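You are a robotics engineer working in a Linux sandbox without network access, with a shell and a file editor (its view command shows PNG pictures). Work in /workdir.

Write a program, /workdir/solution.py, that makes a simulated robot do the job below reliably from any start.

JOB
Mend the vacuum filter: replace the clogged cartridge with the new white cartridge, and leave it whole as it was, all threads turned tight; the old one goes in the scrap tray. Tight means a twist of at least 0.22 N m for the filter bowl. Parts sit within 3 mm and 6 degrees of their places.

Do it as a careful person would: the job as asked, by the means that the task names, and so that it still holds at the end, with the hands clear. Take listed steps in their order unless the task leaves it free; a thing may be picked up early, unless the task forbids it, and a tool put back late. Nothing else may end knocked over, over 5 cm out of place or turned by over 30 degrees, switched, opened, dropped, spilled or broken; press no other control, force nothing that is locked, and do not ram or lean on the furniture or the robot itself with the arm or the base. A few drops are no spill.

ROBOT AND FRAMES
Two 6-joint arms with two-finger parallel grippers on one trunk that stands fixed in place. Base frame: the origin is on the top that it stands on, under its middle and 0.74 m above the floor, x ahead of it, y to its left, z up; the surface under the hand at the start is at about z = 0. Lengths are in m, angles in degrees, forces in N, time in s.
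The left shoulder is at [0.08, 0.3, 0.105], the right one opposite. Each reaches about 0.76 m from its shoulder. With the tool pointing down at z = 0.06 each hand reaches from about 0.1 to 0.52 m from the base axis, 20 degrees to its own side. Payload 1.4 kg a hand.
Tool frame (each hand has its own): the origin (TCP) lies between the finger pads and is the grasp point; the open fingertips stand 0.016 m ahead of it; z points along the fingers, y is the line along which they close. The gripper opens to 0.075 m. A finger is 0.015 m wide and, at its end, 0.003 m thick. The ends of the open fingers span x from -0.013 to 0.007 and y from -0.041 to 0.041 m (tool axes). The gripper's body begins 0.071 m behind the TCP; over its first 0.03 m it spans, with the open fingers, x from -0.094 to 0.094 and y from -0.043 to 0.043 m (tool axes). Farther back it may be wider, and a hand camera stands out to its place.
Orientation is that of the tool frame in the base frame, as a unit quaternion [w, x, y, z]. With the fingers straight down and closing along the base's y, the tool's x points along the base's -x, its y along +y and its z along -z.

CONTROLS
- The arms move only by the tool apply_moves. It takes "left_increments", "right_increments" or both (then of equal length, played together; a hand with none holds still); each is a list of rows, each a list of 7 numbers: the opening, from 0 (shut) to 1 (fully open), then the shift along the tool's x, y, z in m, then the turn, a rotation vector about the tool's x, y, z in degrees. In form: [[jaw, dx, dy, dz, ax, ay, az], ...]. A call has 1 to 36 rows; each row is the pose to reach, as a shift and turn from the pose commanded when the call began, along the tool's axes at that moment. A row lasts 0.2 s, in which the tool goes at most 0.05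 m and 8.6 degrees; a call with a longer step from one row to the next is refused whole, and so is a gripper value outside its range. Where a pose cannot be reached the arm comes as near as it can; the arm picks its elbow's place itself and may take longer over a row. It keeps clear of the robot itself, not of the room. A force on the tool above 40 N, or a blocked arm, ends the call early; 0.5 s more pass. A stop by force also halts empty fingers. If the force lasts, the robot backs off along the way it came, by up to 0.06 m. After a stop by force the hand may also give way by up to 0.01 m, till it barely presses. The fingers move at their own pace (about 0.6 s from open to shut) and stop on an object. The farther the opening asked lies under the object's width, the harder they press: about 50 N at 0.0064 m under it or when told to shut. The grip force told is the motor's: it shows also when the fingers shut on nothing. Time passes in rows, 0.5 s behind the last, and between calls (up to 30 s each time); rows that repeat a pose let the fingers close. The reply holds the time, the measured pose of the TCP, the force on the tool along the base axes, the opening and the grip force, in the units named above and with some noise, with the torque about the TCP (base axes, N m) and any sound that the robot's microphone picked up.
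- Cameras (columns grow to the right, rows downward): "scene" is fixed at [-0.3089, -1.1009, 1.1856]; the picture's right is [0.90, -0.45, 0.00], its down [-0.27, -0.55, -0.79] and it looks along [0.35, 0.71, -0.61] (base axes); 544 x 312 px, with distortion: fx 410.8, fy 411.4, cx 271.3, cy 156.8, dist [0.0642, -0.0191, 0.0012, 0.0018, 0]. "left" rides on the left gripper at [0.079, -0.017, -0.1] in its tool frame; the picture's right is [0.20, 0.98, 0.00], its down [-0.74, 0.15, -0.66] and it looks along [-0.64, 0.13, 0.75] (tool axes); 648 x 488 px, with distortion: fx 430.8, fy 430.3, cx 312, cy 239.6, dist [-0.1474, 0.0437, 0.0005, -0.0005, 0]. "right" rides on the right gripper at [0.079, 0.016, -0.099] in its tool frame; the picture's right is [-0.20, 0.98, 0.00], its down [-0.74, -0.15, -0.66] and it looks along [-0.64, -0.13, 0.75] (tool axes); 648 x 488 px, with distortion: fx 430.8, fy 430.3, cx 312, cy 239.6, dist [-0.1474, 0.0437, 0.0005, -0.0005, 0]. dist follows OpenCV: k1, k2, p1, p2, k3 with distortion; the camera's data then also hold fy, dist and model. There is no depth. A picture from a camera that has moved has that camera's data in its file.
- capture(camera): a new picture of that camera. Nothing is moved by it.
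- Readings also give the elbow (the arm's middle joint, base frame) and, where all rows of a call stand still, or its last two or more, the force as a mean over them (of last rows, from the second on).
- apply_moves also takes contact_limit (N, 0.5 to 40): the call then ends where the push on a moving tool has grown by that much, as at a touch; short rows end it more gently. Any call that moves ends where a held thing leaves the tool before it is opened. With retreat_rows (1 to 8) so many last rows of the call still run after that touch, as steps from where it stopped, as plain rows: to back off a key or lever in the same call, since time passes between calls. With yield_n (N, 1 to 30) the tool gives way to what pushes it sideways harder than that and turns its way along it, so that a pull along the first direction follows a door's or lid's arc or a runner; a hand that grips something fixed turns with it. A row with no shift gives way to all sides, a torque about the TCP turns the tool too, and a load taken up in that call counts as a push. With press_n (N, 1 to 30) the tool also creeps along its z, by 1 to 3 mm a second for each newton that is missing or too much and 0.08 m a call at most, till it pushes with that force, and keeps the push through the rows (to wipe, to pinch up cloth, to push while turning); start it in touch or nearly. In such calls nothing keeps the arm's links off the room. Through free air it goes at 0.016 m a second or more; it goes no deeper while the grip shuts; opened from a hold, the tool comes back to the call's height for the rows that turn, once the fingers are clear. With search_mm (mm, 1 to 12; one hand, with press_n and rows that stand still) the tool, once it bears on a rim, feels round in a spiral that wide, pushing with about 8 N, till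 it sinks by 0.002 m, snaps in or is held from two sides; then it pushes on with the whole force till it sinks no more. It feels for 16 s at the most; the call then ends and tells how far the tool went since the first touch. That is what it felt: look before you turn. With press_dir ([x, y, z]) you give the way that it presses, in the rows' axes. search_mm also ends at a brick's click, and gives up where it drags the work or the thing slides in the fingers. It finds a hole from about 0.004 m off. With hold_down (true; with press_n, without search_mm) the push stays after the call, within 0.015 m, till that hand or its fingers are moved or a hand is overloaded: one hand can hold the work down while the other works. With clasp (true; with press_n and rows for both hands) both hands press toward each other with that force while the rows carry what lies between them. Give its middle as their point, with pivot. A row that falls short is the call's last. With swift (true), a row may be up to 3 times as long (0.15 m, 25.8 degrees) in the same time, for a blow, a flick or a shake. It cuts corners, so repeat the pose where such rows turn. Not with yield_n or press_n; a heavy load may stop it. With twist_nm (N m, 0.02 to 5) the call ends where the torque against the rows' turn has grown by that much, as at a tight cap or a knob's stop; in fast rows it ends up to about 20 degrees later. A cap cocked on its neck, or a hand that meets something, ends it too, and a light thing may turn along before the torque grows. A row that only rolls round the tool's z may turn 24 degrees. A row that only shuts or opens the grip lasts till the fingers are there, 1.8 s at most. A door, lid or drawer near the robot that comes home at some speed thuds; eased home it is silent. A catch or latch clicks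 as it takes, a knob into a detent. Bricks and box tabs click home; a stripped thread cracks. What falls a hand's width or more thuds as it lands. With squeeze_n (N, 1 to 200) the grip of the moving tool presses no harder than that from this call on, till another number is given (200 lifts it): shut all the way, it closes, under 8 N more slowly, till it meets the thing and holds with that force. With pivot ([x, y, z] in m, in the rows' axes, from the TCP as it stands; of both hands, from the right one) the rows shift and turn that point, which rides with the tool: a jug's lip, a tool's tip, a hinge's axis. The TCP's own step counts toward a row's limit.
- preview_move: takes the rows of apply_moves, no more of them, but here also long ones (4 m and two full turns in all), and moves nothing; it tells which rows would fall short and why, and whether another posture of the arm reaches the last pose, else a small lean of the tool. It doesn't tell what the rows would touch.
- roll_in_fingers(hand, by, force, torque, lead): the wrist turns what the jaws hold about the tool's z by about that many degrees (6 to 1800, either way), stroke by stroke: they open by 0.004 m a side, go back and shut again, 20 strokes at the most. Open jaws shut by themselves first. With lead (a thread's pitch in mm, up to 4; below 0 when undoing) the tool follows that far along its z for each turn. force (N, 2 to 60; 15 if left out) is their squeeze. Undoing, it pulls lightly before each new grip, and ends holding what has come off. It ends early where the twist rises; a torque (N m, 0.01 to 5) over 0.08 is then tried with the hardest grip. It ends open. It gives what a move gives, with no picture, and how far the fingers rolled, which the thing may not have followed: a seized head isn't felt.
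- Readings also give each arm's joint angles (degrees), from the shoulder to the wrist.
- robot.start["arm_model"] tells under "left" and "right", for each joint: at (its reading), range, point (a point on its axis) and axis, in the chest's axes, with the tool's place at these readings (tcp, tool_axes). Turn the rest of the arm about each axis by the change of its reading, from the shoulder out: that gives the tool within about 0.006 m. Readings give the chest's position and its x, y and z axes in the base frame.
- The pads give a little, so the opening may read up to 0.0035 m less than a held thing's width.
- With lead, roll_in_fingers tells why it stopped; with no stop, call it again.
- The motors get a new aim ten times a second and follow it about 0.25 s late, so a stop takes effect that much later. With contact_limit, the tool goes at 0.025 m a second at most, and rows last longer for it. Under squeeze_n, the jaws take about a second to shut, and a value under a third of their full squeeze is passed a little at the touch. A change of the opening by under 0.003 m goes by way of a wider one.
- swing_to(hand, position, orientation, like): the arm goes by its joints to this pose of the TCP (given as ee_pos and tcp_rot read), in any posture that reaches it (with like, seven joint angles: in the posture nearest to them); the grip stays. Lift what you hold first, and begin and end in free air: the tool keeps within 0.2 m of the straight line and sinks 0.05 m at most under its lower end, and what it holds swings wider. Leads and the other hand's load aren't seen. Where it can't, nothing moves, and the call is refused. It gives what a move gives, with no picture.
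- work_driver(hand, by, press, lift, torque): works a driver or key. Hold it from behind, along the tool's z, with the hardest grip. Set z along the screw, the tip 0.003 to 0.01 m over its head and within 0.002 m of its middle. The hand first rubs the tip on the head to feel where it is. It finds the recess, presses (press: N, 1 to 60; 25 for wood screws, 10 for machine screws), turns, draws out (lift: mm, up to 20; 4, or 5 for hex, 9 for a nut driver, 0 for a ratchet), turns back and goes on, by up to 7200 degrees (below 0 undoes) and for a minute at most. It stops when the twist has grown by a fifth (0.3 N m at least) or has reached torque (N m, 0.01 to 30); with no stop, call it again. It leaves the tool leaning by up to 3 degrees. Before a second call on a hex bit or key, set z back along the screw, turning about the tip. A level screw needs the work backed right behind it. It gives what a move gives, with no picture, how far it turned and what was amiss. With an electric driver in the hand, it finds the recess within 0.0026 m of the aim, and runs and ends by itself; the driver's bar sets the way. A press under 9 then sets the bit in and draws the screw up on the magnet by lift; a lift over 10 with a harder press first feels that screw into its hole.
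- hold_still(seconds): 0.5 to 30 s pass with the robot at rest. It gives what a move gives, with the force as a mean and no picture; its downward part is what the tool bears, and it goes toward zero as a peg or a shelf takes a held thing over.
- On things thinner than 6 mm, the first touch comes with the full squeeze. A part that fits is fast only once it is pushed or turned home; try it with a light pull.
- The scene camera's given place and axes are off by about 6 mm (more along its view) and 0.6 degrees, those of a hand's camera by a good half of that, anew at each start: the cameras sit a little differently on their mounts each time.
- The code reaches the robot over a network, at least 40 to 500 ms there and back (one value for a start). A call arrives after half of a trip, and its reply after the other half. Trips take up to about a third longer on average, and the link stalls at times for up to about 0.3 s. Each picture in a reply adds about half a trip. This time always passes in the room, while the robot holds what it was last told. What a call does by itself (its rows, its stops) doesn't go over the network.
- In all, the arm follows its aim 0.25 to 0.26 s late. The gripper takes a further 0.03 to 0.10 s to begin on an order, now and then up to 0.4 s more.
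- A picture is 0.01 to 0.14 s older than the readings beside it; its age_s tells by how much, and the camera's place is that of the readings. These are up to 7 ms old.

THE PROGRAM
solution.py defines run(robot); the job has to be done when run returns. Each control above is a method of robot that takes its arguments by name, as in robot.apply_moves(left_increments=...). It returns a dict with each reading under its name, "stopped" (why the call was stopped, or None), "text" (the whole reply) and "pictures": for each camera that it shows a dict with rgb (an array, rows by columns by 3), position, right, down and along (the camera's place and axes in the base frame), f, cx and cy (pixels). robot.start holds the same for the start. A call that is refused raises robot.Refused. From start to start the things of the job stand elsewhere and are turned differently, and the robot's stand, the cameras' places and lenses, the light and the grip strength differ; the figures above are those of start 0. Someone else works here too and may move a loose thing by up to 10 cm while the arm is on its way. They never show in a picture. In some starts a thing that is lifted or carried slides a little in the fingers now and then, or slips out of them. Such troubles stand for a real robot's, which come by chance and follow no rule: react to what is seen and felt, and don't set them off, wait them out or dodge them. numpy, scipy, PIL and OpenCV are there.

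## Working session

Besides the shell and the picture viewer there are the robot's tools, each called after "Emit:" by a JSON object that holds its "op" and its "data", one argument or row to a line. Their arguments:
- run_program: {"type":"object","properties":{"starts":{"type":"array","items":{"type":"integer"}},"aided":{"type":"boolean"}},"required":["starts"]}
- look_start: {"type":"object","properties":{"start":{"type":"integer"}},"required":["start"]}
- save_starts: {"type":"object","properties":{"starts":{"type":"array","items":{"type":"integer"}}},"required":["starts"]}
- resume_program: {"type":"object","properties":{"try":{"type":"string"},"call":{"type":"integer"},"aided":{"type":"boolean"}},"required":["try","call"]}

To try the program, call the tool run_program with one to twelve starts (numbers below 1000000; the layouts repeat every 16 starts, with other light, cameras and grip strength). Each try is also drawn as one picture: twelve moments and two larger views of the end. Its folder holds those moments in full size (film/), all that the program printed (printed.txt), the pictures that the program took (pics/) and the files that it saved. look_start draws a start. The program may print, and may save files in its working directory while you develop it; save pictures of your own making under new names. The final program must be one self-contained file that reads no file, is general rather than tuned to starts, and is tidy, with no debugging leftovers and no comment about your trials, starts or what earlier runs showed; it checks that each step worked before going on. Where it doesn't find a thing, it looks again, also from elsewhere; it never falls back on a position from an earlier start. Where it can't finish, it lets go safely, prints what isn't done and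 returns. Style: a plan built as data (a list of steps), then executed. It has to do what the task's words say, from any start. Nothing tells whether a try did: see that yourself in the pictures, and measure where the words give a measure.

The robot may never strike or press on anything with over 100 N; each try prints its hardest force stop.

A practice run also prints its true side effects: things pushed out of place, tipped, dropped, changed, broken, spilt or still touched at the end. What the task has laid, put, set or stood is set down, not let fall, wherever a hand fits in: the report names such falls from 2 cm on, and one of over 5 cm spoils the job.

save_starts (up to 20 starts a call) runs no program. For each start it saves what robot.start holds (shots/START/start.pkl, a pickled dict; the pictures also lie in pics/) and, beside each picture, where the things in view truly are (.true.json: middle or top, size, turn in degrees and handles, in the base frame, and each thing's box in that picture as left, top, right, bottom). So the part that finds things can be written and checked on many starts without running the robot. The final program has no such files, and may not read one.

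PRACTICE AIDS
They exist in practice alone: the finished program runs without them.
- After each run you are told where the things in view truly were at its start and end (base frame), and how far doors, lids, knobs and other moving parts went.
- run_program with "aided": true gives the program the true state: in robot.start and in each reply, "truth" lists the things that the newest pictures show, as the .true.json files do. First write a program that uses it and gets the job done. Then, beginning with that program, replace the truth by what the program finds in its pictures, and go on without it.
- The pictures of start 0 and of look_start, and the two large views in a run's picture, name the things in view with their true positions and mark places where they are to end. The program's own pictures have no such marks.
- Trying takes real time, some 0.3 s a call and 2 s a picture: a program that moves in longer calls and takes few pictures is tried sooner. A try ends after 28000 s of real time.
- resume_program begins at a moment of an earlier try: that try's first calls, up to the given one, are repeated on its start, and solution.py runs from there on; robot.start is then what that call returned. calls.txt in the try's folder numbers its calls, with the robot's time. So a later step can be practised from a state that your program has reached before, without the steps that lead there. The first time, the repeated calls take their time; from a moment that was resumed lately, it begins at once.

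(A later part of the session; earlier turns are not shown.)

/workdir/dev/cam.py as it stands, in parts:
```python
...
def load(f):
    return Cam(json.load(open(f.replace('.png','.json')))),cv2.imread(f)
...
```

Emit:
{"op": "run_program", "data": {
  "starts": [200012,310029,420046,530063,640000,750017,860034,970051,180006,290026,305559,777771]
}}

```text
start 200012: the program ran to its end; ended at 585 s after 271 calls; force stops 0; side effects: none; picture: runs/036_start200012/film.png
truly, at the start (base frame, m): white cartridge middle [0.198, 0.068, 0.024], turned 115.0 degrees; filter bowl middle [0.32, 0.2, 0.074], turned -90.0 degrees; clogged cartridge middle [0.32, 0.2, 0.076], turned -90.0 degrees; scrap tray top [0.28, 0.372, 0.004], turned -116.0 degrees; scrap tray middle [0.28, 0.372, 0.018], turned -116.0 degrees; leaflet middle [0.563, 0.173, 0.133], turned -87.0 degrees; red cap middle [0.31, 0.495, 0.008], turned -180.0 degrees; blue plug middle [0.37, 0.554, 0.008], turned -90.0 degrees; suction cup pack middle [0.18, -0.16, 0.018], turned -80.0 degrees; blue lead middle [0.254, 0.598, 0.003]; blue plug middle [0.37, 0.642, 0.008], turned -90.0 degrees
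truly, at the end (base frame, m): white cartridge middle [0.32, 0.2, 0.076], turned 174.0 degrees; filter bowl middle [0.32, 0.2, 0.074], turned -70.0 degrees; clogged cartridge middle [0.281, 0.372, 0.021], turned 107.0 degrees; scrap tray top [0.28, 0.372, 0.004], turned -116.0 degrees; scrap tray middle [0.28, 0.372, 0.018], turned -116.0 degrees; suction cup pack middle [0.18, -0.16, 0.018], turned -80.0 degrees; leaflet middle [0.563, 0.173, 0.133], turned -87.0 degrees; red cap middle [0.31, 0.495, 0.008], turned -180.0 degrees; blue plug middle [0.37, 0.554, 0.008], turned -90.0 degrees; blue lead middle [0.254, 0.598, 0.003]
put the clogged cartridge in the scrap tray: the scrap tray is nowhere to be seen
put the clogged cartridge in the scrap tray: the clogged cartridge has slipped out of the fingers
The filter is mended.

start 310029: the program ran to its end; ended at 390 s after 202 calls; force stops 0; side effects: none; picture: runs/036_start310029/film.png
truly, at the start (base frame, m): white cartridge middle [0.259, 0.046, 0.024], turned 16.0 degrees; filter bowl middle [0.32, 0.2, 0.074], turned -90.0 degrees; clogged cartridge middle [0.32, 0.2, 0.076], turned -90.0 degrees; scrap tray top [0.25, 0.366, 0.004], turned -68.0 degrees; scrap tray middle [0.25, 0.366, 0.018], turned -68.0 degrees; leaflet middle [0.587, 0.164, 0.133], turned -83.0 degrees; suction cup pack middle [0.18, -0.16, 0.018], turned -80.0 degrees; blue plug middle [0.37, 0.554, 0.008], turned -90.0 degrees; blue lead middle [0.254, 0.598, 0.003]; blue plug middle [0.37, 0.642, 0.008], turned -90.0 degrees; black plug middle [0.37, 0.69, 0.008], turned -90.0 degrees; fitting pack middle [0.21, -0.675, 0.014], turned -95.0 degrees; label feeder middle [0.396, -0.735, 0.038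], turned -90.0 degrees
truly, at the end (base frame, m): white cartridge middle [0.32, 0.2, 0.076], turned 65.0 degrees; filter bowl middle [0.32, 0.2, 0.074], turned -93.0 degrees; clogged cartridge middle [0.249, 0.366, 0.028], turned -56.0 degrees; scrap tray top [0.25, 0.366, 0.004], turned -68.0 degrees; scrap tray middle [0.25, 0.366, 0.018], turned -68.0 degrees; suction cup pack middle [0.18, -0.16, 0.018], turned -80.0 degrees; leaflet middle [0.587, 0.164, 0.133], turned -83.0 degrees; blue plug middle [0.37, 0.554, 0.008], turned -90.0 degrees; blue lead middle [0.254, 0.598, 0.003]; fitting pack middle [0.21, -0.675, 0.014], turned -95.0 degrees; label feeder middle [0.396, -0.735, 0.038], turned -90.0 degrees
The filter is mended.

start 420046: the program ran to its end; ended at 414 s after 217 calls; force stops 0; side effects: none; picture: runs/036_start420046/film.png
truly, at the start (base frame, m): white cartridge middle [0.247, 0.103, 0.024], turned 50.0 degrees; filter bowl middle [0.32, 0.2, 0.074], turned -90.0 degrees; clogged cartridge middle [0.32, 0.2, 0.076], turned -90.0 degrees; scrap tray top [0.259, 0.322, 0.004], turned -74.0 degrees; scrap tray middle [0.259, 0.322, 0.018], turned -74.0 degrees; leaflet middle [0.564, 0.167, 0.133], turned -103.0 degrees; red cap middle [0.31, 0.495, 0.008], turned -180.0 degrees; blue plug middle [0.37, 0.554, 0.008], turned -90.0 degrees; suction cup pack middle [0.18, -0.16, 0.018], turned -80.0 degrees; blue lead middle [0.254, 0.598, 0.003]; blue plug middle [0.37, 0.642, 0.008], turned -90.0 degrees; black plug middle [0.37, 0.69, 0.008], turned -90.0 degrees; label feeder middle [0.396, -0.735, 0.038], turned -90.0 degrees
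truly, at the end (base frame, m): white cartridge middle [0.32, 0.2, 0.076], turned 57.0 degrees; filter bowl middle [0.32, 0.2, 0.074], turned -87.0 degrees; clogged cartridge middle [0.259, 0.322, 0.028], turned -60.0 degrees; scrap tray top [0.259, 0.322, 0.004], turned -74.0 degrees; scrap tray middle [0.259, 0.322, 0.018], turned -74.0 degrees; leaflet middle [0.564, 0.167, 0.133], turned -103.0 degrees; red cap middle [0.31, 0.495, 0.008], turned -180.0 degrees; blue plug middle [0.37, 0.554, 0.008], turned -90.0 degrees; blue lead middle [0.254, 0.598, 0.003]; label feeder middle [0.396, -0.735, 0.038], turned -90.0 degrees
The filter is mended.

start 530063: the program ran to its end; ended at 454 s after 234 calls; force stops 0; side effects: none; picture: runs/036_start530063/film.png
truly, at the start (base frame, m): filter bowl middle [0.27, 0.2, 0.074], turned -90.0 degrees; clogged cartridge middle [0.27, 0.2, 0.076], turned -90.0 degrees; scrap tray top [0.27, 0.371, 0.004], turned -82.0 degrees; scrap tray middle [0.27, 0.371, 0.018], turned -82.0 degrees; leaflet middle [0.486, 0.27, 0.133], turned -97.0 degrees; red cap middle [0.26, 0.495, 0.008], turned -180.0 degrees; blue plug middle [0.32, 0.554, 0.008], turned -90.0 degrees; suction cup pack middle [0.13, -0.16, 0.018], turned -80.0 degrees; blue lead middle [0.204, 0.598, 0.003]; blue plug middle [0.32, 0.642, 0.008], turned -90.0 degrees; black plug middle [0.32, 0.69, 0.008], turned -90.0 degrees
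truly, at the end (base frame, m): white cartridge middle [0.27, 0.2, 0.076], turned 123.0 degrees; filter bowl middle [0.27, 0.2, 0.074], turned 102.0 degrees; clogged cartridge middle [0.269, 0.371, 0.028], turned -45.0 degrees; scrap tray top [0.27, 0.371, 0.004], turned -82.0 degrees; scrap tray middle [0.27, 0.371, 0.018], turned -82.0 degrees; leaflet middle [0.486, 0.27, 0.133], turned -97.0 degrees; red cap middle [0.26, 0.495, 0.008], turned -180.0 degrees; suction cup pack middle [0.13, -0.16, 0.018], turned -80.0 degrees; blue plug middle [0.32, 0.554, 0.008], turned -90.0 degrees; blue lead middle [0.204, 0.598, 0.003]
set the bowl on its thread: the bowl is no longer where it was
The filter is mended.

start 640000: the program ran to its end; ended at 404 s after 203 calls; force stops 0; side effects: none; picture: runs/036_start640000/film.png
truly, at the start (base frame, m): white cartridge middle [0.2, 0.012, 0.024], turned -123.0 degrees; filter bowl middle [0.32, 0.1, 0.074], turned -90.0 degrees; clogged cartridge middle [0.32, 0.1, 0.076], turned -90.0 degrees; scrap tray top [0.263, 0.241, 0.004], turned -85.0 degrees; red cap middle [0.31, 0.395, 0.008], turned -180.0 degrees; scrap tray middle [0.263, 0.241, 0.018], turned -85.0 degrees; blue plug middle [0.37, 0.454, 0.008], turned -90.0 degrees; suction cup pack middle [0.18, -0.26, 0.018], turned -80.0 degrees; leaflet middle [0.58, 0.092, 0.133], turned -86.0 degrees; blue plug middle [0.37, 0.542, 0.008], turned -90.0 degrees; blue lead middle [0.254, 0.498, 0.003]; black plug middle [0.37, 0.59, 0.008], turned -90.0 degrees; black lead middle [0.254, 0.634, 0.003]; black plug middle [0.37, 0.678, 0.008], turned -90.0 degrees
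truly, at the end (base frame, m): white cartridge middle [0.32, 0.1, 0.076], turned -78.0 degrees; filter bowl middle [0.32, 0.1, 0.074], turned -93.0 degrees; clogged cartridge middle [0.263, 0.242, 0.028], turned -64.0 degrees; scrap tray top [0.263, 0.241, 0.004], turned -85.0 degrees; scrap tray middle [0.263, 0.241, 0.018], turned -85.0 degrees; suction cup pack middle [0.18, -0.26, 0.018], turned -80.0 degrees; red cap middle [0.31, 0.395, 0.008], turned -180.0 degrees; leaflet middle [0.58, 0.092, 0.133], turned -86.0 degrees; blue plug middle [0.37, 0.454, 0.008], turned -90.0 degrees; blue lead middle [0.254, 0.498, 0.003]; blue plug middle [0.37, 0.542, 0.008], turned -90.0 degrees
The filter is mended.

start 750017: the program ran to its end; ended at 451 s after 244 calls; force stops 0; side effects: none; picture: runs/036_start750017/film.png
truly, at the start (base frame, m): white cartridge middle [0.28, 0.079, 0.024], turned 154.0 degrees; filter bowl middle [0.32, 0.2, 0.074], turned -90.0 degrees; clogged cartridge middle [0.32, 0.2, 0.076], turned -90.0 degrees; scrap tray top [0.311, 0.401, 0.004], turned -74.0 degrees; scrap tray middle [0.311, 0.401, 0.018], turned -74.0 degrees; leaflet middle [0.567, 0.195, 0.133], turned -95.0 degrees; suction cup pack middle [0.18, -0.16, 0.018], turned -80.0 degrees; blue lead middle [0.254, 0.598, 0.003]; blue plug middle [0.37, 0.642, 0.008], turned -90.0 degrees
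truly, at the end (base frame, m): white cartridge middle [0.32, 0.2, 0.076], turned -156.0 degrees; filter bowl middle [0.32, 0.2, 0.074], turned -179.0 degrees; clogged cartridge middle [0.31, 0.4, 0.028], turned -52.0 degrees; scrap tray top [0.311, 0.401, 0.004], turned -74.0 degrees; scrap tray middle [0.311, 0.401, 0.018], turned -74.0 degrees; suction cup pack middle [0.18, -0.16, 0.018], turned -80.0 degrees; leaflet middle [0.567, 0.195, 0.133], turned -95.0 degrees; red cap middle [0.31, 0.495, 0.008], turned -180.0 degrees; blue plug middle [0.37, 0.554, 0.008], turned -90.0 degrees
The filter is mended.

start 860034: the program ran to its end; ended at 384 s after 209 calls; force stops 0; side effects: none; picture: runs/036_start860034/film.png
truly, at the start (base frame, m): white cartridge middle [0.269, 0.031, 0.024], turned -62.0 degrees; filter bowl middle [0.27, 0.2, 0.074], turned -90.0 degrees; clogged cartridge middle [0.27, 0.2, 0.076], turned -90.0 degrees; scrap tray top [0.258, 0.361, 0.004], turned -96.0 degrees; scrap tray middle [0.258, 0.361, 0.018], turned -96.0 degrees; leaflet middle [0.452, 0.208, 0.133], turned -94.0 degrees; red cap middle [0.26, 0.495, 0.008], turned -180.0 degrees; blue plug middle [0.32, 0.554, 0.008], turned -90.0 degrees; suction cup pack middle [0.13, -0.16, 0.018], turned -80.0 degrees; blue lead middle [0.204, 0.598, 0.003]
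truly, at the end (base frame, m): white cartridge middle [0.27, 0.2, 0.076], turned -10.0 degrees; filter bowl middle [0.27, 0.2, 0.074], turned -89.0 degrees; clogged cartridge middle [0.257, 0.36, 0.028], turned -58.0 degrees; scrap tray top [0.258, 0.361, 0.004], turned -96.0 degrees; scrap tray middle [0.258, 0.361, 0.018], turned -96.0 degrees; leaflet middle [0.452, 0.208, 0.133], turned -94.0 degrees; red cap middle [0.26, 0.495, 0.008], turned -180.0 degrees; suction cup pack middle [0.13, -0.16, 0.018], turned -80.0 degrees; blue plug middle [0.32, 0.554, 0.008], turned -90.0 degrees; blue lead middle [0.204, 0.598, 0.003]
The filter is mended.

start 970051: the program ran to its end; ended at 415 s after 210 calls; force stops 0; side effects: none; picture: runs/036_start970051/film.png
truly, at the start (base frame, m): white cartridge middle [0.308, 0.053, 0.024], turned -168.0 degrees; filter bowl middle [0.32, 0.2, 0.074], turned -90.0 degrees; clogged cartridge middle [0.32, 0.2, 0.076], turned -90.0 degrees; leaflet middle [0.584, 0.296, 0.133], turned -94.0 degrees; scrap tray middle [0.26, 0.352, 0.018], turned -111.0 degrees; red cap middle [0.31, 0.495, 0.008], turned -180.0 degrees; suction cup pack middle [0.18, -0.16, 0.018], turned -80.0 degrees; blue plug middle [0.37, 0.554, 0.008], turned -90.0 degrees; blue lead middle [0.254, 0.598, 0.003]; blue plug middle [0.37, 0.642, 0.008], turned -90.0 degrees; black plug middle [0.37, 0.69, 0.008], turned -90.0 degrees; fitting pack middle [0.21, -0.675, 0.014], turned -95.0 degrees; label feeder middle [0.396, -0.735, 0.038], turned -90.0 degrees
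truly, at the end (base frame, m): white cartridge middle [0.32, 0.2, 0.076], turned 176.0 degrees; filter bowl middle [0.32, 0.2, 0.074], turned 166.0 degrees; clogged cartridge middle [0.259, 0.352, 0.028], turned -56.0 degrees; scrap tray top [0.26, 0.352, 0.004], turned -111.0 degrees; scrap tray middle [0.26, 0.352, 0.018], turned -111.0 degrees; suction cup pack middle [0.18, -0.16, 0.018], turned -80.0 degrees; leaflet middle [0.584, 0.296, 0.133], turned -94.0 degrees; red cap middle [0.31, 0.495, 0.008], turned -180.0 degrees; blue plug middle [0.37, 0.554, 0.008], turned -90.0 degrees; blue lead middle [0.254, 0.598, 0.003]; fitting pack middle [0.21, -0.675, 0.014], turned -95.0 degrees; label feeder middle [0.396, -0.735, 0.038], turned -90.0 degrees
The filter is mended.

start 180006: the program ran to its end; ended at 599 s after 313 calls; force stops 1, the hardest at 43 N; side effects: none; picture: runs/036_start180006/film.png
truly, at the start (base frame, m): white cartridge middle [0.426, 0.01, 0.024], turned 121.0 degrees; filter bowl middle [0.32, 0.2, 0.074], turned -90.0 degrees; clogged cartridge middle [0.32, 0.2, 0.076], turned -90.0 degrees; scrap tray top [0.266, 0.339, 0.004], turned -100.0 degrees; scrap tray middle [0.266, 0.339, 0.018], turned -100.0 degrees; leaflet middle [0.593, 0.27, 0.133], turned -92.0 degrees; red cap middle [0.31, 0.495, 0.008], turned -180.0 degrees; suction cup pack middle [0.18, -0.16, 0.018], turned -80.0 degrees; blue plug middle [0.37, 0.554, 0.008], turned -90.0 degrees; blue lead middle [0.254, 0.598, 0.003]; blue plug middle [0.37, 0.642, 0.008], turned -90.0 degrees
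truly, at the end (base frame, m): white cartridge middle [0.32, 0.2, 0.076], turned -76.0 degrees; filter bowl middle [0.32, 0.2, 0.074], turned 177.0 degrees; clogged cartridge middle [0.267, 0.338, 0.028], turned -60.0 degrees; scrap tray top [0.266, 0.339, 0.004], turned -100.0 degrees; scrap tray middle [0.266, 0.339, 0.018], turned -100.0 degrees; red cap middle [0.31, 0.495, 0.008], turned -180.0 degrees; leaflet middle [0.593, 0.27, 0.133], turned -92.0 degrees; blue lead middle [0.254, 0.598, 0.003]
fit the white cartridge: the white cartridge is no longer where it was
fit the white cartridge: something is in the way of the fingers beside the white cartridge
fit the white cartridge: something is in the way of the fingers beside the white cartridge
fit the white cartridge: the right hand was stopped on its way: stopped in row 1 (right hand): the force on the tool passed its limit at 43 N (the readings are from after the stop); the commanded pose is now the measured one
The filter is mended.

start 290026: the program ran to its end; ended at 514 s after 244 calls; force stops 0; side effects: none; picture: runs/036_start290026/film.png
truly, at the start (base frame, m): filter bowl middle [0.32, 0.1, 0.074], turned -90.0 degrees; clogged cartridge middle [0.32, 0.1, 0.076], turned -90.0 degrees; scrap tray top [0.289, 0.266, 0.004], turned -77.0 degrees; scrap tray middle [0.289, 0.266, 0.018], turned -77.0 degrees; red cap middle [0.31, 0.395, 0.008], turned -180.0 degrees; blue plug middle [0.37, 0.454, 0.008], turned -90.0 degrees; leaflet middle [0.522, 0.066, 0.133], turned -96.0 degrees; blue plug middle [0.37, 0.542, 0.008], turned -90.0 degrees; blue lead middle [0.254, 0.498, 0.003]; black plug middle [0.37, 0.59, 0.008], turned -90.0 degrees; black lead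 middle [0.254, 0.634, 0.003]; black plug middle [0.37, 0.678, 0.008], turned -90.0 degrees
truly, at the end (base frame, m): white cartridge middle [0.32, 0.1, 0.076], turned 7.0 degrees; filter bowl middle [0.32, 0.1, 0.074], turned -28.0 degrees; clogged cartridge middle [0.288, 0.266, 0.028], turned -61.0 degrees; scrap tray top [0.289, 0.266, 0.004], turned -77.0 degrees; scrap tray middle [0.289, 0.266, 0.018], turned -77.0 degrees; leaflet middle [0.522, 0.066, 0.133], turned -96.0 degrees; red cap middle [0.31, 0.395, 0.008], turned -180.0 degrees; blue lead middle [0.254, 0.498, 0.003]
The filter is mended.

start 305559: the program ran to its end; ended at 404 s after 216 calls; force stops 0; side effects: none; picture: runs/036_start305559/film.png
truly, at the start (base frame, m): white cartridge middle [0.131, -0.069, 0.024], turned 1.0 degrees; filter bowl middle [0.32, 0.1, 0.074], turned -90.0 degrees; clogged cartridge middle [0.32, 0.1, 0.076], turned -90.0 degrees; scrap tray top [0.258, 0.231, 0.004], turned -116.0 degrees; red cap middle [0.31, 0.395, 0.008], turned -180.0 degrees; scrap tray middle [0.258, 0.231, 0.018], turned -116.0 degrees; blue plug middle [0.37, 0.454, 0.008], turned -90.0 degrees; suction cup pack middle [0.18, -0.26, 0.018], turned -80.0 degrees; leaflet middle [0.601, 0.132, 0.133], turned -93.0 degrees; blue plug middle [0.37, 0.542, 0.008], turned -90.0 degrees; blue lead middle [0.254, 0.498, 0.003]; black plug middle [0.37, 0.59, 0.008], turned -90.0 degrees; black lead middle [0.254, 0.634, 0.003]
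truly, at the end (base frame, m): white cartridge middle [0.32, 0.1, 0.076], turned 101.0 degrees; filter bowl middle [0.32, 0.1, 0.074], turned 166.0 degrees; clogged cartridge middle [0.259, 0.231, 0.028], turned -71.0 degrees; scrap tray top [0.258, 0.231, 0.004], turned -116.0 degrees; scrap tray middle [0.258, 0.231, 0.018], turned -116.0 degrees; suction cup pack middle [0.18, -0.26, 0.018], turned -80.0 degrees; red cap middle [0.31, 0.395, 0.008], turned -180.0 degrees; leaflet middle [0.601, 0.132, 0.133], turned -93.0 degrees; blue plug middle [0.37, 0.454, 0.008], turned -90.0 degrees; blue lead middle [0.254, 0.498, 0.003]; blue plug middle [0.37, 0.542, 0.008], turned -90.0 degrees
The filter is mended.

start 777771: the program ran to its end; ended at 498 s after 252 calls; force stops 0; side effects: none; picture: runs/036_start777771/film.png
truly, at the start (base frame, m): filter bowl middle [0.32, 0.1, 0.074], turned -90.0 degrees; clogged cartridge middle [0.32, 0.1, 0.076], turned -90.0 degrees; scrap tray top [0.374, 0.28, 0.004], turned -108.0 degrees; scrap tray middle [0.374, 0.28, 0.018], turned -108.0 degrees; red cap middle [0.31, 0.395, 0.008], turned -180.0 degrees; blue plug middle [0.37, 0.454, 0.008], turned -90.0 degrees; leaflet middle [0.599, 0.168, 0.133], turned -94.0 degrees; blue plug middle [0.37, 0.542, 0.008], turned -90.0 degrees; blue lead middle [0.254, 0.498, 0.003]; black plug middle [0.37, 0.59, 0.008], turned -90.0 degrees; black lead middle [0.254, 0.634, 0.003]
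truly, at the end (base frame, m): white cartridge middle [0.32, 0.1, 0.076], turned -126.0 degrees; filter bowl middle [0.32, 0.1, 0.074], turned -133.0 degrees; clogged cartridge middle [0.376, 0.278, 0.028], turned -56.0 degrees; scrap tray top [0.374, 0.28, 0.004], turned -108.0 degrees; scrap tray middle [0.374, 0.28, 0.018], turned -108.0 degrees; red cap middle [0.31, 0.395, 0.008], turned -180.0 degrees; leaflet middle [0.599, 0.168, 0.133], turned -94.0 degrees; blue plug middle [0.37, 0.454, 0.008], turned -90.0 degrees; blue lead middle [0.254, 0.498, 0.003]
The filter is mended.
```

View /workdir/runs/036_start180006/film.png

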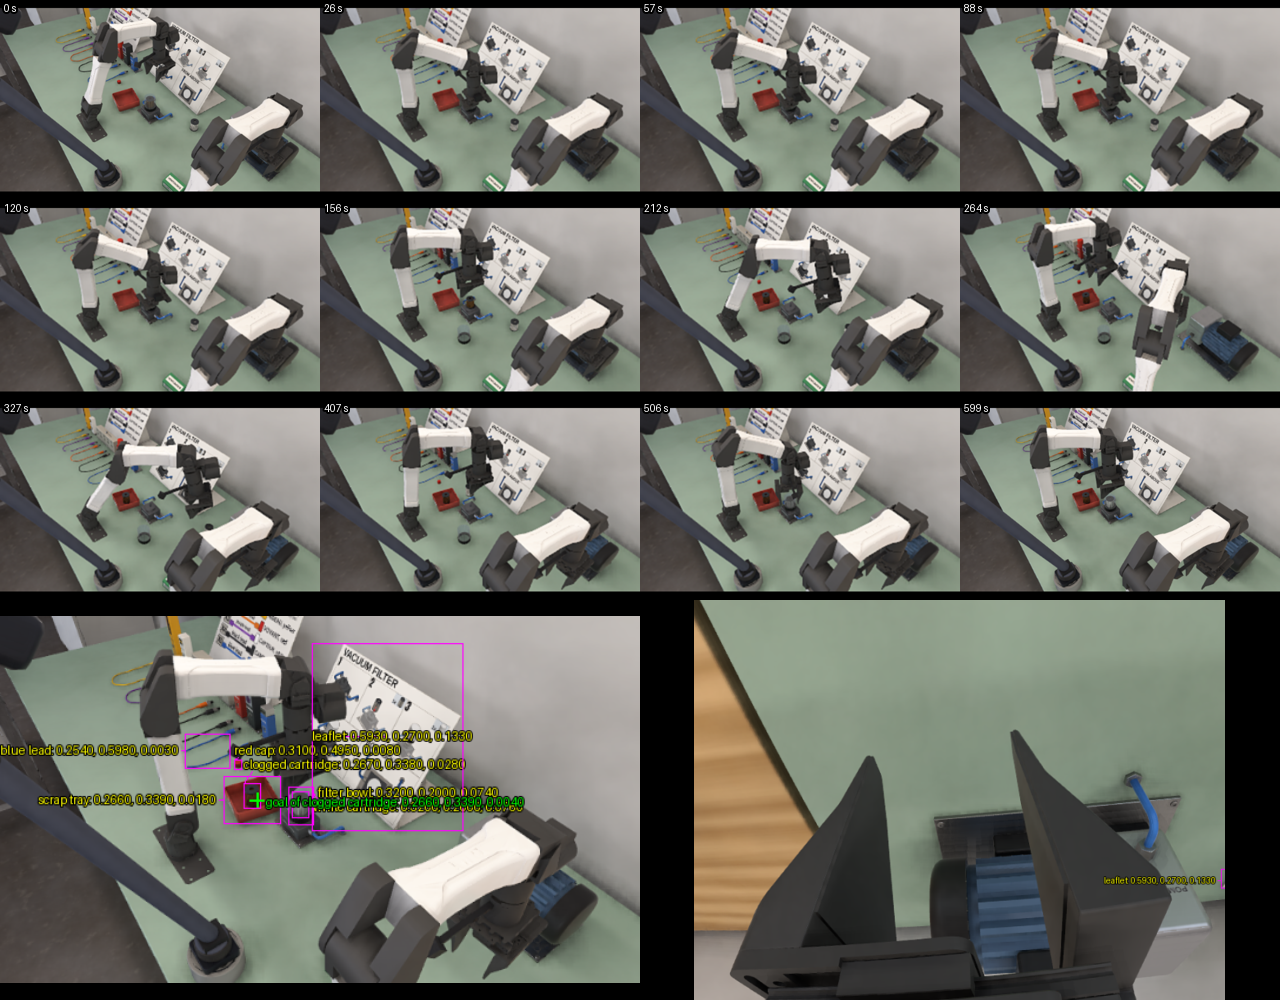

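```bash
cd /workdir; python - <<'E'
import json,glob,numpy as np
for r in ('036_start180006',):
    for f in sorted(glob.glob(f'runs/{r}/pics/*.json')):
        n=int(f.split('/')[-1][:3])
        if 115<n<290:
            d=json.load(open(f)); print(f.split('/')[-1][:-5],np.round(np.array(d['position'])*1000).astype(int),np.round(d['along'],2),end=' | ')
print()
E
ls runs/036_start200012/pics/*.png | sed 's/.*\///; s/.png//' | tr '\n' ' '
```

```text
117_left [152 302 257] [ 0.61  0.23 -0.76] | 119_left [272 102 238] [ 0.68 -0.41 -0.61] | 125_left [492  52 178] [-0.56 -0.36 -0.75] | 129_left [203 230 256] [ 0.64 -0.11 -0.76] | 132_left [280 105 240] [ 0.68 -0.39 -0.62] | 137_right [ 298 -131  235] [ 0.74  0.31 -0.6 ] | 143_right [ 510 -114  181] [-0.5   0.43 -0.76] | 147_right [ 524 -119  134] [-0.48  0.4  -0.78] | 157_left [204 231 257] [ 0.63 -0.13 -0.77] | 159_left [298  63 228] [ 0.7  -0.47 -0.54] | 164_right [ 303 -131  237] [ 0.69  0.31 -0.65] | 169_right [ 503 -134  171] [-0.36  0.58 -0.73] | 179_left [202 231 257] [ 0.63 -0.13 -0.77] | 182_left [298  64 228] [ 0.7  -0.47 -0.54] | 186_right [ 304 -130  239] [ 0.7   0.3  -0.65] | 199_left [203 231 258] [ 0.63 -0.13 -0.77] | 202_left [299  66 227] [ 0.7  -0.47 -0.54] | 206_right [ 302 -128  240] [ 0.69  0.31 -0.65] | 211_right [450 -65 206] [ 0.06  0.07 -1.  ] | 215_right [454 -69 157] [ 0.06  0.07 -1.  ] | 217_right [452 -72 154] [ 0.06  0.07 -1.  ] | 220_right [454 -71 194] [ 0.06  0.07 -1.  ] | 223_right [134 -90 248] [ 0.37  0.61 -0.7 ] | 228_right [349  -7 206] [-0.13 -0.06 -0.99] | 236_left [224  96 250] [ 0.55 -0.45 -0.7 ] | 242_left [243  -2 185] [ 0.63  0.02 -0.78] | 245_left [245   0 135] [ 0.63  0.02 -0.77] | 247_left [244   0 133] [ 0.63  0.02 -0.78] | 250_left [243   2 172] [ 0.63  0.01 -0.78] | 255_left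 [243 215 226] [ 0.62 -0.14 -0.77] | 257_left [245 217 209] [ 0.63 -0.13 -0.77] | 259_left [244 217 206] [ 0.63 -0.12 -0.77] | 261_left [242 217 182] [ 0.63 -0.13 -0.76] | 266_left [204 231 255] [ 0.63 -0.12 -0.77] | 268_left [132 182 257] [ 0.46 -0.44 -0.77] | 274_left [136  68 204] [ 0.6   0.19 -0.78] | 277_left [138  70 142] [ 0.6   0.18 -0.78] | 280_left [138  71 181] [ 0.6   0.18 -0.78] | 283_left [242 216 252] [ 0.63 -0.14 -0.77] | 285_left [243 217 247] [ 0.62 -0.13 -0.77] | 287_left [244 217 206] [ 0.62 -0.13 -0.77] | 289_left [244 216 198] [ 0.62 -0.12 -0.78] | 
000_left 000_right 000_scene 003_left 006_left 008_left 013_left 016_left 018_left 021_left 081_left 085_left 094_left 098_left 101_left 108_left 110_left 112_left 115_left 117_left 120_left 122_left 124_left 127_left 129_left 133_left 135_left 137_left 147_left 149_left 151_left 153_left 156_left 161_left 166_left 170_left 175_left 178_left 185_left 188_left 193_left 197_left 200_left 205_left 207_left 209_left 211_left 217_left 219_left 224_left 228_left 232_left 235_left 237_left 239_left 241_left 243_left 248_left 252_left 254_left 313_left 
```

```bash
cd /workdir && md5sum solution.py /tmp/final_candidate.py && wc -l solution.py src/*.py && ls runs | tail -15 && cat runs/036_start180006/printed.txt && cat runs/036_start200012/printed.txt
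```

```text
76cd10b4029419b34ebc82d35e243b36  solution.py
76cd10b4029419b34ebc82d35e243b36  /tmp/final_candidate.py
  1248 solution.py
    90 src/00_head.py
   129 src/10_shapes.py
   192 src/20_vision.py
   259 src/25_arm.py
   114 src/30_lookout.py
   188 src/40_handling.py
   276 src/50_job.py
  2496 total
033_start90217
034_start66310
035_start66310
036_start180006
036_start200012
036_start290026
036_start305559
036_start310029
036_start420046
036_start530063
036_start640000
036_start750017
036_start777771
036_start860034
036_start970051
fit the white cartridge: the white cartridge is no longer where it was
fit the white cartridge: something is in the way of the fingers beside the white cartridge
fit the white cartridge: something is in the way of the fingers beside the white cartridge
fit the white cartridge: the right hand was stopped on its way: stopped in row 1 (right hand): the force on the tool passed its limit at 43 N (the readings are from after the stop); the commanded pose is now the measured one
The filter is mended.
put the clogged cartridge in the scrap tray: the scrap tray is nowhere to be seen
put the clogged cartridge in the scrap tray: the clogged cartridge has slipped out of the fingers
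The filter is mended.
```

```bash
cd /workdir && cat src/00_head.py src/25_arm.py src/30_lookout.py
```

```text
"""Mend the vacuum filter: bowl off, clogged cartridge into the scrap tray, white cartridge on, bowl back and tight.

Lengths are in metres and angles in radians unless a name says otherwise. A pose is a 4 x 4 matrix. The arm's
readings are some degrees and millimetres off, so every grasp and every fit is guided by the hand's camera, in whose
pictures the outlines of the parts are matched to models of their shape.
"""
from collections import namedtuple
from itertools import product

import cv2
import numpy as np
from numpy.linalg import inv, norm
from scipy.spatial import ConvexHull
from scipy.spatial.transform import Rotation

DEG = np.pi / 180
UP = np.array([0.0, 0.0, 1.0])
DOWN = np.diag([-1.0, 1.0, -1.0])


class Trouble(Exception):
    """A step did not work out; it may be tried again."""


# ------------------------------------------------------------------------------------------------------- geometry

def turn(vector):
    return cv2.Rodrigues(np.array(vector, float))[0]


def turn_of(matrix):
    return Rotation.from_matrix(matrix[:3, :3]).as_rotvec()


def nearest_rotation(matrix):
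    left, _, right = np.linalg.svd(matrix)
    return left @ right


def pose(rotation=np.eye(3), position=(0.0, 0.0, 0.0)):
    result = np.eye(4)
    result[:3, :3], result[:3, 3] = rotation, position
    return result


def raised(frame, height):
    return pose(position=height * UP) @ frame


def spun(angle):
    return pose(turn(angle * UP))


def carried(frame, points):
    return np.asarray(points) @ frame[:3, :3].T + frame[:3, 3]


def unit(vector):
    return vector / max(norm(vector), 1e-12)


def swing(source, target):
    """The shortest turn, as a vector, that takes one direction into another."""
    axis = np.cross(source, target)
    return unit(axis) * np.arctan2(norm(axis), np.dot(source, target))


def tilt_of(frame):
    return norm(swing(frame[:3, 2], UP))


def circle(radius, z, count=48):
    angles = np.arange(count) * 2 * np.pi / count
    return np.c_[radius * np.cos(angles), radius * np.sin(angles), np.full(count, z)]


def cylinder(radius, low, high, count=48):
    return np.vstack([circle(radius, low, count), circle(radius, high, count)])


def tube(start, end, radius):
    along = np.subtract(end, start)
    return cylinder(radius, 0, norm(along), 20) @ turn(swing(UP, unit(along + 1e-9))).T + start


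def rounded(half_x, half_y, corner):
    """A box's corners, each replaced by the given points."""
    return np.vstack([corner + [i * half_x, j * half_y, 0] for i in (-1, 1) for j in (-1, 1)])


# ------------------------------------------------------------------------------------------------------------ arm

FULL_OPENING = 0.075
TRAVEL_Z = 0.155
CROSSBAR_ROW = 0.84
FINGER_ROOM = 0.018
SQUEEZE_N = 30
Load = namedtuple("Load", "shape grip")


class Arm:
    """One arm. Its poses are the readings, put right by what its camera has shown."""

    def __init__(self, robot, side, seen):
        self.robot, self.side, self.seen = robot, side, seen
        model = robot.start["arm_model"][side]
        chest = pose(np.array(robot.start["chest axes"], float).T, robot.start["chest position"])
        moving = np.ptp(model["range"], axis=1) > 0
        self.axes = np.array([unit(chest[:3, :3] @ axis) for axis in np.array(model["axis"])[moving]])
        self.points = carried(chest, np.array(model["point"])[moving])
        self.limits = (np.array(model["range"]) - np.array(model["at"])[:, None])[moving].T * DEG
        self.rest = chest @ pose(nearest_rotation(np.array(model["tool_axes"]).T), model["tcp"])
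        self.take(robot.start)
        self.jaw = min(1.0, self.opening / FULL_OPENING)
        self.given_mount = inv(self.measured) @ camera_pose(robot.start["pictures"][side])
        self.mount, self.mount_merit = self.given_mount, 0
        self.slant, self.lift, self.offset = np.zeros(3), 0.0, np.zeros(3)
        self.load = None

    def take(self, reply):
        w, x, y, z = reply[f"{self.side}_tcp_rot"]
        self.measured = pose(Rotation.from_quat([x, y, z, w]).as_matrix(), reply[f"{self.side}_ee_pos"])
        self.opening = float(reply[f"{self.side}_grip_width"])
        self.force = np.array(reply[f"{self.side}_wrist_force"], float)
        self.torque = np.array(reply[f"{self.side}_torque"], float)

    @property
    def tool(self):
        rotation = turn(self.heading(self.measured) @ self.slant) @ self.measured[:3, :3]
        return pose(rotation, self.measured[:3, 3] + self.lift * UP + rotation @ self.offset)

    def as_read(self, tool):
        """What the readings will be when the tool is at a pose."""
        position = tool[:3, 3] - self.lift * UP - tool[:3, :3] @ self.offset
        return pose(turn(self.heading(pose(position=position)) @ -self.slant) @ tool[:3, :3], position)

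    def heading(self, tool):
        x, y, _ = tool[:3, 3] - self.points[0]
        return turn(np.arctan2(y, x) * UP)

    def place_of(self, tool):
        """A pose as seen from the arm's foot: bearing, distance, height, lean (sideways, inward) and roll."""
        x, y, _ = tool[:3, 3] - self.points[0]
        bearing = np.arctan2(y, x)
        local = turn(-bearing * UP) @ tool[:3, :3]
        lean = swing(-UP, local[:, 2])
        return np.r_[bearing, np.hypot(x, y), tool[2, 3], lean[:2], turn_of(turn(-lean) @ local @ DOWN)[2]]

    def pose_at(self, place):
        heading = turn(place[0] * UP)
        return pose(heading @ turn([*place[3:5], 0]) @ turn(place[5] * UP) @ DOWN,
                    heading @ [place[1], 0, place[2]] + self.points[0] * [1, 1, 0])

    def posture(self, position, roll=0.0, lean=0.0):
        """The pose at a position with the fingers down, leaning outward and rolled from the arm's heading."""
        return self.pose_at([*self.place_of(pose(DOWN, position))[:3], 0, -lean, roll])

    def wrist_at(self, tool, margin=2 * DEG):
        """Points along the wrist with the tool at a pose; None if the joints do not get there with room to spare."""
        target = self.as_read(tool)
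        place, joints = self.place_of(target), np.zeros(len(self.axes))
        joints[0], joints[-1] = place[0] * self.axes[0, 2], place[5] * self.axes[-1, 2]
        for _ in range(25):
            frame, axes, points = np.eye(4), [], []
            for axis, point, angle in zip(self.axes, self.points, joints):
                axes.append(frame[:3, :3] @ axis)
                points.append(carried(frame, point))
                rotation = turn(axis * angle)
                frame = frame @ pose(rotation, point - rotation @ point)
            frame = frame @ self.rest
            miss = np.r_[(target - frame)[:3, 3], 0.2 * turn_of(target[:3, :3] @ frame[:3, :3].T)]
            if norm(miss) < 3e-4:
                motor = points[-2] + np.outer([-0.04, 0.0, 0.03], axes[-2])
                return np.vstack([points[-3], motor, points[-1], points[-1] - 0.04 * axes[-1]])
            slopes = np.c_[np.cross(axes, frame[:3, 3] - points), 0.2 * np.array(axes)].T
            step = np.linalg.solve(slopes.T @ slopes + 1e-4 * np.eye(len(joints)), slopes.T @ miss)
            joints = np.clip(joints + step / max(1, norm(step) / 0.6), self.limits[0] + margin, self.limits[1] - margin)
        return None

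    def reaches(self, tool, margin=2 * DEG):
        return self.wrist_at(tool, margin) is not None

    def row(self, origin, target):
        change = inv(origin) @ target
        return [float(value) for value in (self.jaw, *change[:3, 3], *(turn_of(change) / DEG))]

    def send(self, control, rows, **options):
        try:
            return control(**{f"{self.side}_increments": rows}, **options)
        except self.robot.Refused as refusal:
            raise Trouble(f"a move was refused: {refusal}") from refusal

    def keeps_clear(self, tool):
        """Whether the preview has the hand clear of the robot itself, even a little nearer to the arm's foot."""
        nearer = self.as_read(self.pose_at(self.place_of(tool) - [0, 0.008, 0, 0, 0, 0]))
        text = self.send(self.robot.preview_move, [self.row(self.measured, nearer)])["text"]
        return "no clear posture" not in text or "other arm" in text

    def play(self, poses, **options):
        """Run through poses, one a row. Returns why the robot stopped early, if it did."""
        origin, poses = self.measured, [self.as_read(each) for each in poses]
        while poses:
            rows = []
            while poses and len(rows) < 36 and norm(turn_of(inv(origin) @ poses[0])) < 170 * DEG:
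                last = poses.pop(0)
                rows.append(self.row(origin, last))
            reply = self.send(self.robot.apply_moves, rows, **options)
            self.take(reply)
            if self.load is not None and (self.opening < 2 * self.load.shape.radius - 0.006
                                          or "left the tool" in (reply["stopped"] or "")):
                raise Trouble(f"the {self.unload().name} has slipped out of the fingers")
            if reply["stopped"]:
                return reply["stopped"]
            origin = last
        return None

    def move(self, target, step=0.02, turn_step=7 * DEG, **options):
        """Go to a pose, swinging round the arm's foot."""
        start, end = self.place_of(self.tool), self.place_of(target)
        span = end - start
        length = norm([span[0] * max(start[1], end[1]), span[1], span[2]])
        angle = np.hypot(span[0] + span[5], norm(span[3:5]) + abs(span[0]) * norm(start[3:5]))
        count = int(np.ceil(max(length / step, angle / turn_step, 0.1)))
        paces = np.r_[0.4, np.ones(count - 1), 0.6] if count > 2 else np.ones(count)
        return self.play([self.pose_at(start + span * share) for share in np.cumsum(paces) / paces.sum()], **options)

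    def go(self, target, within=0.003, step=0.02, **options):
        """Move through free air till the pose is reached."""
        for _ in range(4):
            miss = inv(self.tool) @ target
            distance = norm(miss[:3, 3]) + 0.04 * norm(turn_of(miss))
            if distance < within:
                return
            aim = target if distance > 0.003 else self.tool @ pose(turn(turn_of(miss)), 0.6 * miss[:3, 3])
            stopped = self.move(aim, step, **options)
            if stopped:
                raise Trouble(f"the {self.side} hand was stopped on its way: {stopped}")

    def eased(self, tool, most_lean, pivot=None):
        """The pose, leant outward about a point no farther than the arm needs in order to reach it."""
        pivot = tool[:3, 3] if pivot is None else pivot
        across = np.cross(unit((pivot - self.points[0]) * [1, 1, 0]), UP)
        for lean in np.arange(0, most_lean + 1e-6, DEG):
            leaning = pose(turn(across * lean), pivot - turn(across * lean) @ pivot) @ tool
            if self.reaches(leaning, DEG):
                return leaning
        raise Trouble(f"the {self.side} arm does not reach that far")

    def over(self, target):
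        """The pose at travelling height over another one."""
        place = self.place_of(target)
        return self.eased(self.pose_at([place[0], place[1], TRAVEL_Z, 0, 0, place[5]]), 45 * DEG)

    def rise(self):
        if self.tool[2, 3] < TRAVEL_Z - 0.008:
            self.go(self.over(self.tool), 0.008)

    def travel(self, target, within=0.003):
        """Go up, across and down to a pose."""
        if norm((target - self.tool)[:2, 3]) > 0.015 or norm(turn_of(inv(self.tool) @ target)) > 20 * DEG:
            self.rise()
            if target[2, 3] < TRAVEL_Z - 0.015:
                self.go(self.over(target), 0.01)
        self.go(target, within)

    def set_jaw(self, opening, **options):
        self.jaw = min(1.0, opening / FULL_OPENING)
        self.play([self.tool], **options)

    def unload(self):
        """Note where the load has left the hand. Returns its shape."""
        (shape, grip), self.load = self.load, None
        self.seen[shape.name] = Placed(shape, self.tool @ grip)
        return shape

    def viewpoint(self, point):
        """A pose at travelling height from which the camera sees a point clear of the fingers."""
        for ahead, lean, roll in product((0.5, 0.3), range(0, 31, 6), (0, 35, -35, 70, -70, 100, -100)):
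            sight = np.array([-ahead, -self.mount[1, 3] * 4, 1.0])
            tool = self.posture([point[0], point[1], TRAVEL_Z], roll * DEG, lean * DEG)
            for _ in range(5):
                eye, ray = (tool @ self.mount)[:3, 3], tool[:3, :3] @ sight
                miss = point - eye - ray * (point[2] - eye[2]) / ray[2]
                tool = self.posture(tool[:3, 3] + 0.8 * miss, roll * DEG, lean * DEG)
            if norm(miss) < 0.015 and self.place_of(tool)[1] > 0.11 and self.reaches(tool):
                return tool
        return None

    def look(self):
        """Take a picture; find in it the camera's seat by the fingers, or how the load sits in them."""
        shot = self.robot.capture(camera=self.side)["pictures"][self.side]
        self.measured = camera_pose(shot) @ inv(self.given_mount)
        picture, fingers = Picture(shot, self.given_mount), finger_parts(self.opening)
        picture.hidden[int(CROSSBAR_ROW * len(picture.hidden)):] = 1
        if self.load is None:
            match = picture.fit(fingers, np.eye(4), [0.004] * 3 + [0.6 * DEG] * 3, 25)
            if merit_of(match) > self.mount_merit:
                self.mount, self.mount_merit = inv(match.pose) @ self.given_mount, merit_of(match)
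        picture.camera = self.tool @ self.mount
        picture.hidden = np.maximum(picture.hidden, picture.cover(inv(self.mount), fingers, 3))
        if self.load is not None:
            self.measure_load(picture)
            picture.hidden = np.maximum(picture.hidden,
                                        picture.cover(inv(self.mount) @ self.load.grip, self.load.shape.parts, 3))
        return picture

    def measure_load(self, picture):
        """Find how the load sits in the fingers, in which it may have slid down."""
        shape, grip = self.load
        doubt = [0.004, 0.0007, 0.004, 1 * DEG, 4 * DEG, 1e-4]
        best = max((picture.fit(shape.held or shape.parts, raised(self.tool @ grip, -slide), doubt, 12, masked=False)
                    for slide in (0.0, 0.005, 0.01, 0.015)), key=merit_of)
        if best.share > 0.3:
            self.load = Load(shape, inv(self.tool) @ best.pose)

    def level(self, picture, found):
        """Put the readings right by a shape that is known to rest on the bench. Returns its pose."""
        tcp = self.tool[:3, 3]
        rotation = turn(swing(found[:3, 2], UP))
        change = pose(rotation, tcp - rotation @ tcp)
        lift = -(change @ found)[2, 3]
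        self.slant = self.slant + self.heading(self.tool).T @ turn_of(rotation)
        self.lift += lift
        picture.camera = raised(change, lift) @ picture.camera
        return raised(change, lift) @ found

    def holding(self, grip, foot, roll):
        """The tool's pose that has a shape, gripped so, upright on a point."""
        plumb = self.posture(foot, roll)
        rotation = turn(swing((plumb @ grip)[:3, 2], UP)) @ plumb[:3, :3]
        return pose(rotation, foot - rotation @ grip[:3, 3])

    def lower(self, target, force, slack=0.003):
        """Go to a pose gently; a touch on the way ends it. Tells whether the pose was reached."""
        for _ in range(3):
            if not self.move(target, 0.004, contact_limit=force) or norm((target - self.tool)[:3, 3]) < slack:
                return True
        return False

    def shut_on(self, shape, grip):
        self.set_jaw(0, squeeze_n=SQUEEZE_N)
        if abs(self.opening - 2 * shape.radius + 0.0015) > 0.004:
            self.set_jaw(2 * shape.radius + FINGER_ROOM)
            raise Trouble(f"the fingers did not close on the {shape.name}")
        self.load = Load(shape, grip)

    def let_go(self):
        self.set_jaw(2 * self.unload().radius + FINGER_ROOM)

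# -------------------------------------------------------------------------------------------------------- looking

LOOKOUTS = [(0.28, 0.16), (0.24, 0.0), (0.27, 0.34), (0.38, 0.05), (0.17, 0.12), (0.3, -0.15), (0.15, -0.08),
            (0.4, 0.25), (0.42, -0.12), (0.2, -0.25), (0.2, 0.42), (0.16, 0.24)]


class Lookout:
    """Finds the things with the hands' cameras and remembers where each was last seen."""

    def __init__(self, robot):
        self.seen = {}
        self.arms = [Arm(robot, "left", self.seen), Arm(robot, "right", self.seen)]
        self.arm = self.main = self.arms[0]
        self.picture = None

    @property
    def axis(self):
        return self.seen[HEAD.name].pose[:3, 3]

    @property
    def other(self):
        return next(arm for arm in self.arms if arm is not self.arm)

    def use(self, arm):
        """Change hands; the one that has been at work goes back to its own side."""
        if arm is not self.arm:
            self.arm.rise()
            self.arm.go(self.arm.over(self.arm.pose_at([0, 0.24, 0, 0, 0, 0])), 0.01, 0.03)
            self.arm = arm

    def look_at(self, point):
        """Take a picture of a point on the bench; False if the hand cannot."""
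        viewpoint = self.arm.viewpoint(np.r_[point[:2], 0.02])
        if viewpoint is not None:
            self.arm.travel(viewpoint, 0.01)
            self.picture = self.arm.look()
        return viewpoint is not None

    def spot(self, thing):
        """Whether the last picture shows a thing on the bench, whichever way it rests."""
        for shape in RESTING[thing.name]:
            match = self.picture.find(shape, [spun(yaw * DEG) for yaw in shape.yaws])
            if match is not None:
                self.seen[thing.name] = Placed(shape, match.pose)
                return True
        return False

    def search(self, thing):
        """Find a thing on the bench, beginning where it was last seen."""
        points = list(LOOKOUTS)
        if thing.name in self.seen:
            last = self.seen[thing.name].pose[:2, 3]
            points = [last] + sorted(points, key=lambda point: norm(point - last))
        for arm, point in product([self.arm, self.other] if self.arm.load is None else [self.arm], points):
            self.use(arm)
            if self.look_at(point):
                for other in (WHITE, TRAY):
                    if other is not thing and other.name not in self.seen:
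                        self.spot(other)
                if self.spot(thing):
                    return self.seen[thing.name]
        raise Trouble(f"the {thing.name} is nowhere to be seen")

    def follow(self, thing, screens=()):
        """Take a picture from here and put a thing's place and the arm's readings right by it; False if it is gone."""
        self.picture = self.arm.look()
        shape, last = self.seen[thing.name]
        doubt = [0.004, 0.004, 0.003, 1.2 * DEG, 1.2 * DEG, 2 * DEG if len(shape.yaws) > 1 else 1e-4]
        for shifts in (np.zeros((1, 3)), circle(0.006, 0, 6)):
            match = max((self.picture.fit(shape.parts + list(screens), pose(position=shift) @ last, doubt, 14)
                         for shift in shifts), key=merit_of)
            if match.share > 0.6 and match.count > 40:
                break
        else:
            match = self.picture.find(shape, [pose(last[:3, :3])], last[:3, 3], 0.03)
        if match is not None:
            self.seen[thing.name] = Placed(shape, self.arm.level(self.picture, match.pose))
        return match is not None

    def see_head(self):
        if not self.follow(HEAD, [Part(cylinder(BOWL.radius, SEAT_Z, BOWL_Z + BOWL.height))]):
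            raise Trouble("the filter cannot be made out")

    def height_on_filter(self, thing):
        """How high a thing's foot was last seen on the filter; None if it is not there."""
        foot = self.seen[thing.name].pose[:3, 3] if thing.name in self.seen else np.zeros(3)
        return foot[2] if foot[2] > 0.03 and norm((foot - self.axis)[:2]) < 0.012 else None

    def match_on_filter(self, thing, heights):
        """The best match of a thing on the filter in the last picture, or None if its colours are not there."""
        doubt = [0.001, 0.001, 0.003, 1.5 * DEG, 1.5 * DEG, 1e-4]
        match = max((self.picture.fit(thing.parts, pose(position=self.axis + height * UP), doubt, 8)
                     for height in heights), key=merit_of)
        colour, probes = thing.probes[0 if thing is BOWL else 1]
        shown = np.nan_to_num(self.picture.share(colour, carried(match.pose, probes))).mean()
        return match if match.share > 0.35 and match.count > 40 and shown > 0.25 else None

    def survey(self):
        """Look at the filter and note what is on it. A cartridge under the bowl stays as it was last seen."""
        self.use(self.main)
        viewpoint = self.arm.viewpoint(self.axis + 0.02 * UP)
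        if viewpoint is None:
            raise Trouble("the filter is out of reach")
        self.arm.travel(viewpoint, 0.005)
        self.see_head()
        for thing, heights in ((BOWL, (BOWL_Z, BOWL_Z + 0.006)), (CLOGGED, (SEAT_Z,)), (WHITE, (SEAT_Z,))):
            match = self.match_on_filter(thing, heights)
            if match is not None:
                self.seen[thing.name] = Placed(thing, match.pose)
                if thing is BOWL:
                    return
            elif self.height_on_filter(thing) is not None:
                self.seen[thing.name] = Placed(thing, pose(position=self.axis))
```

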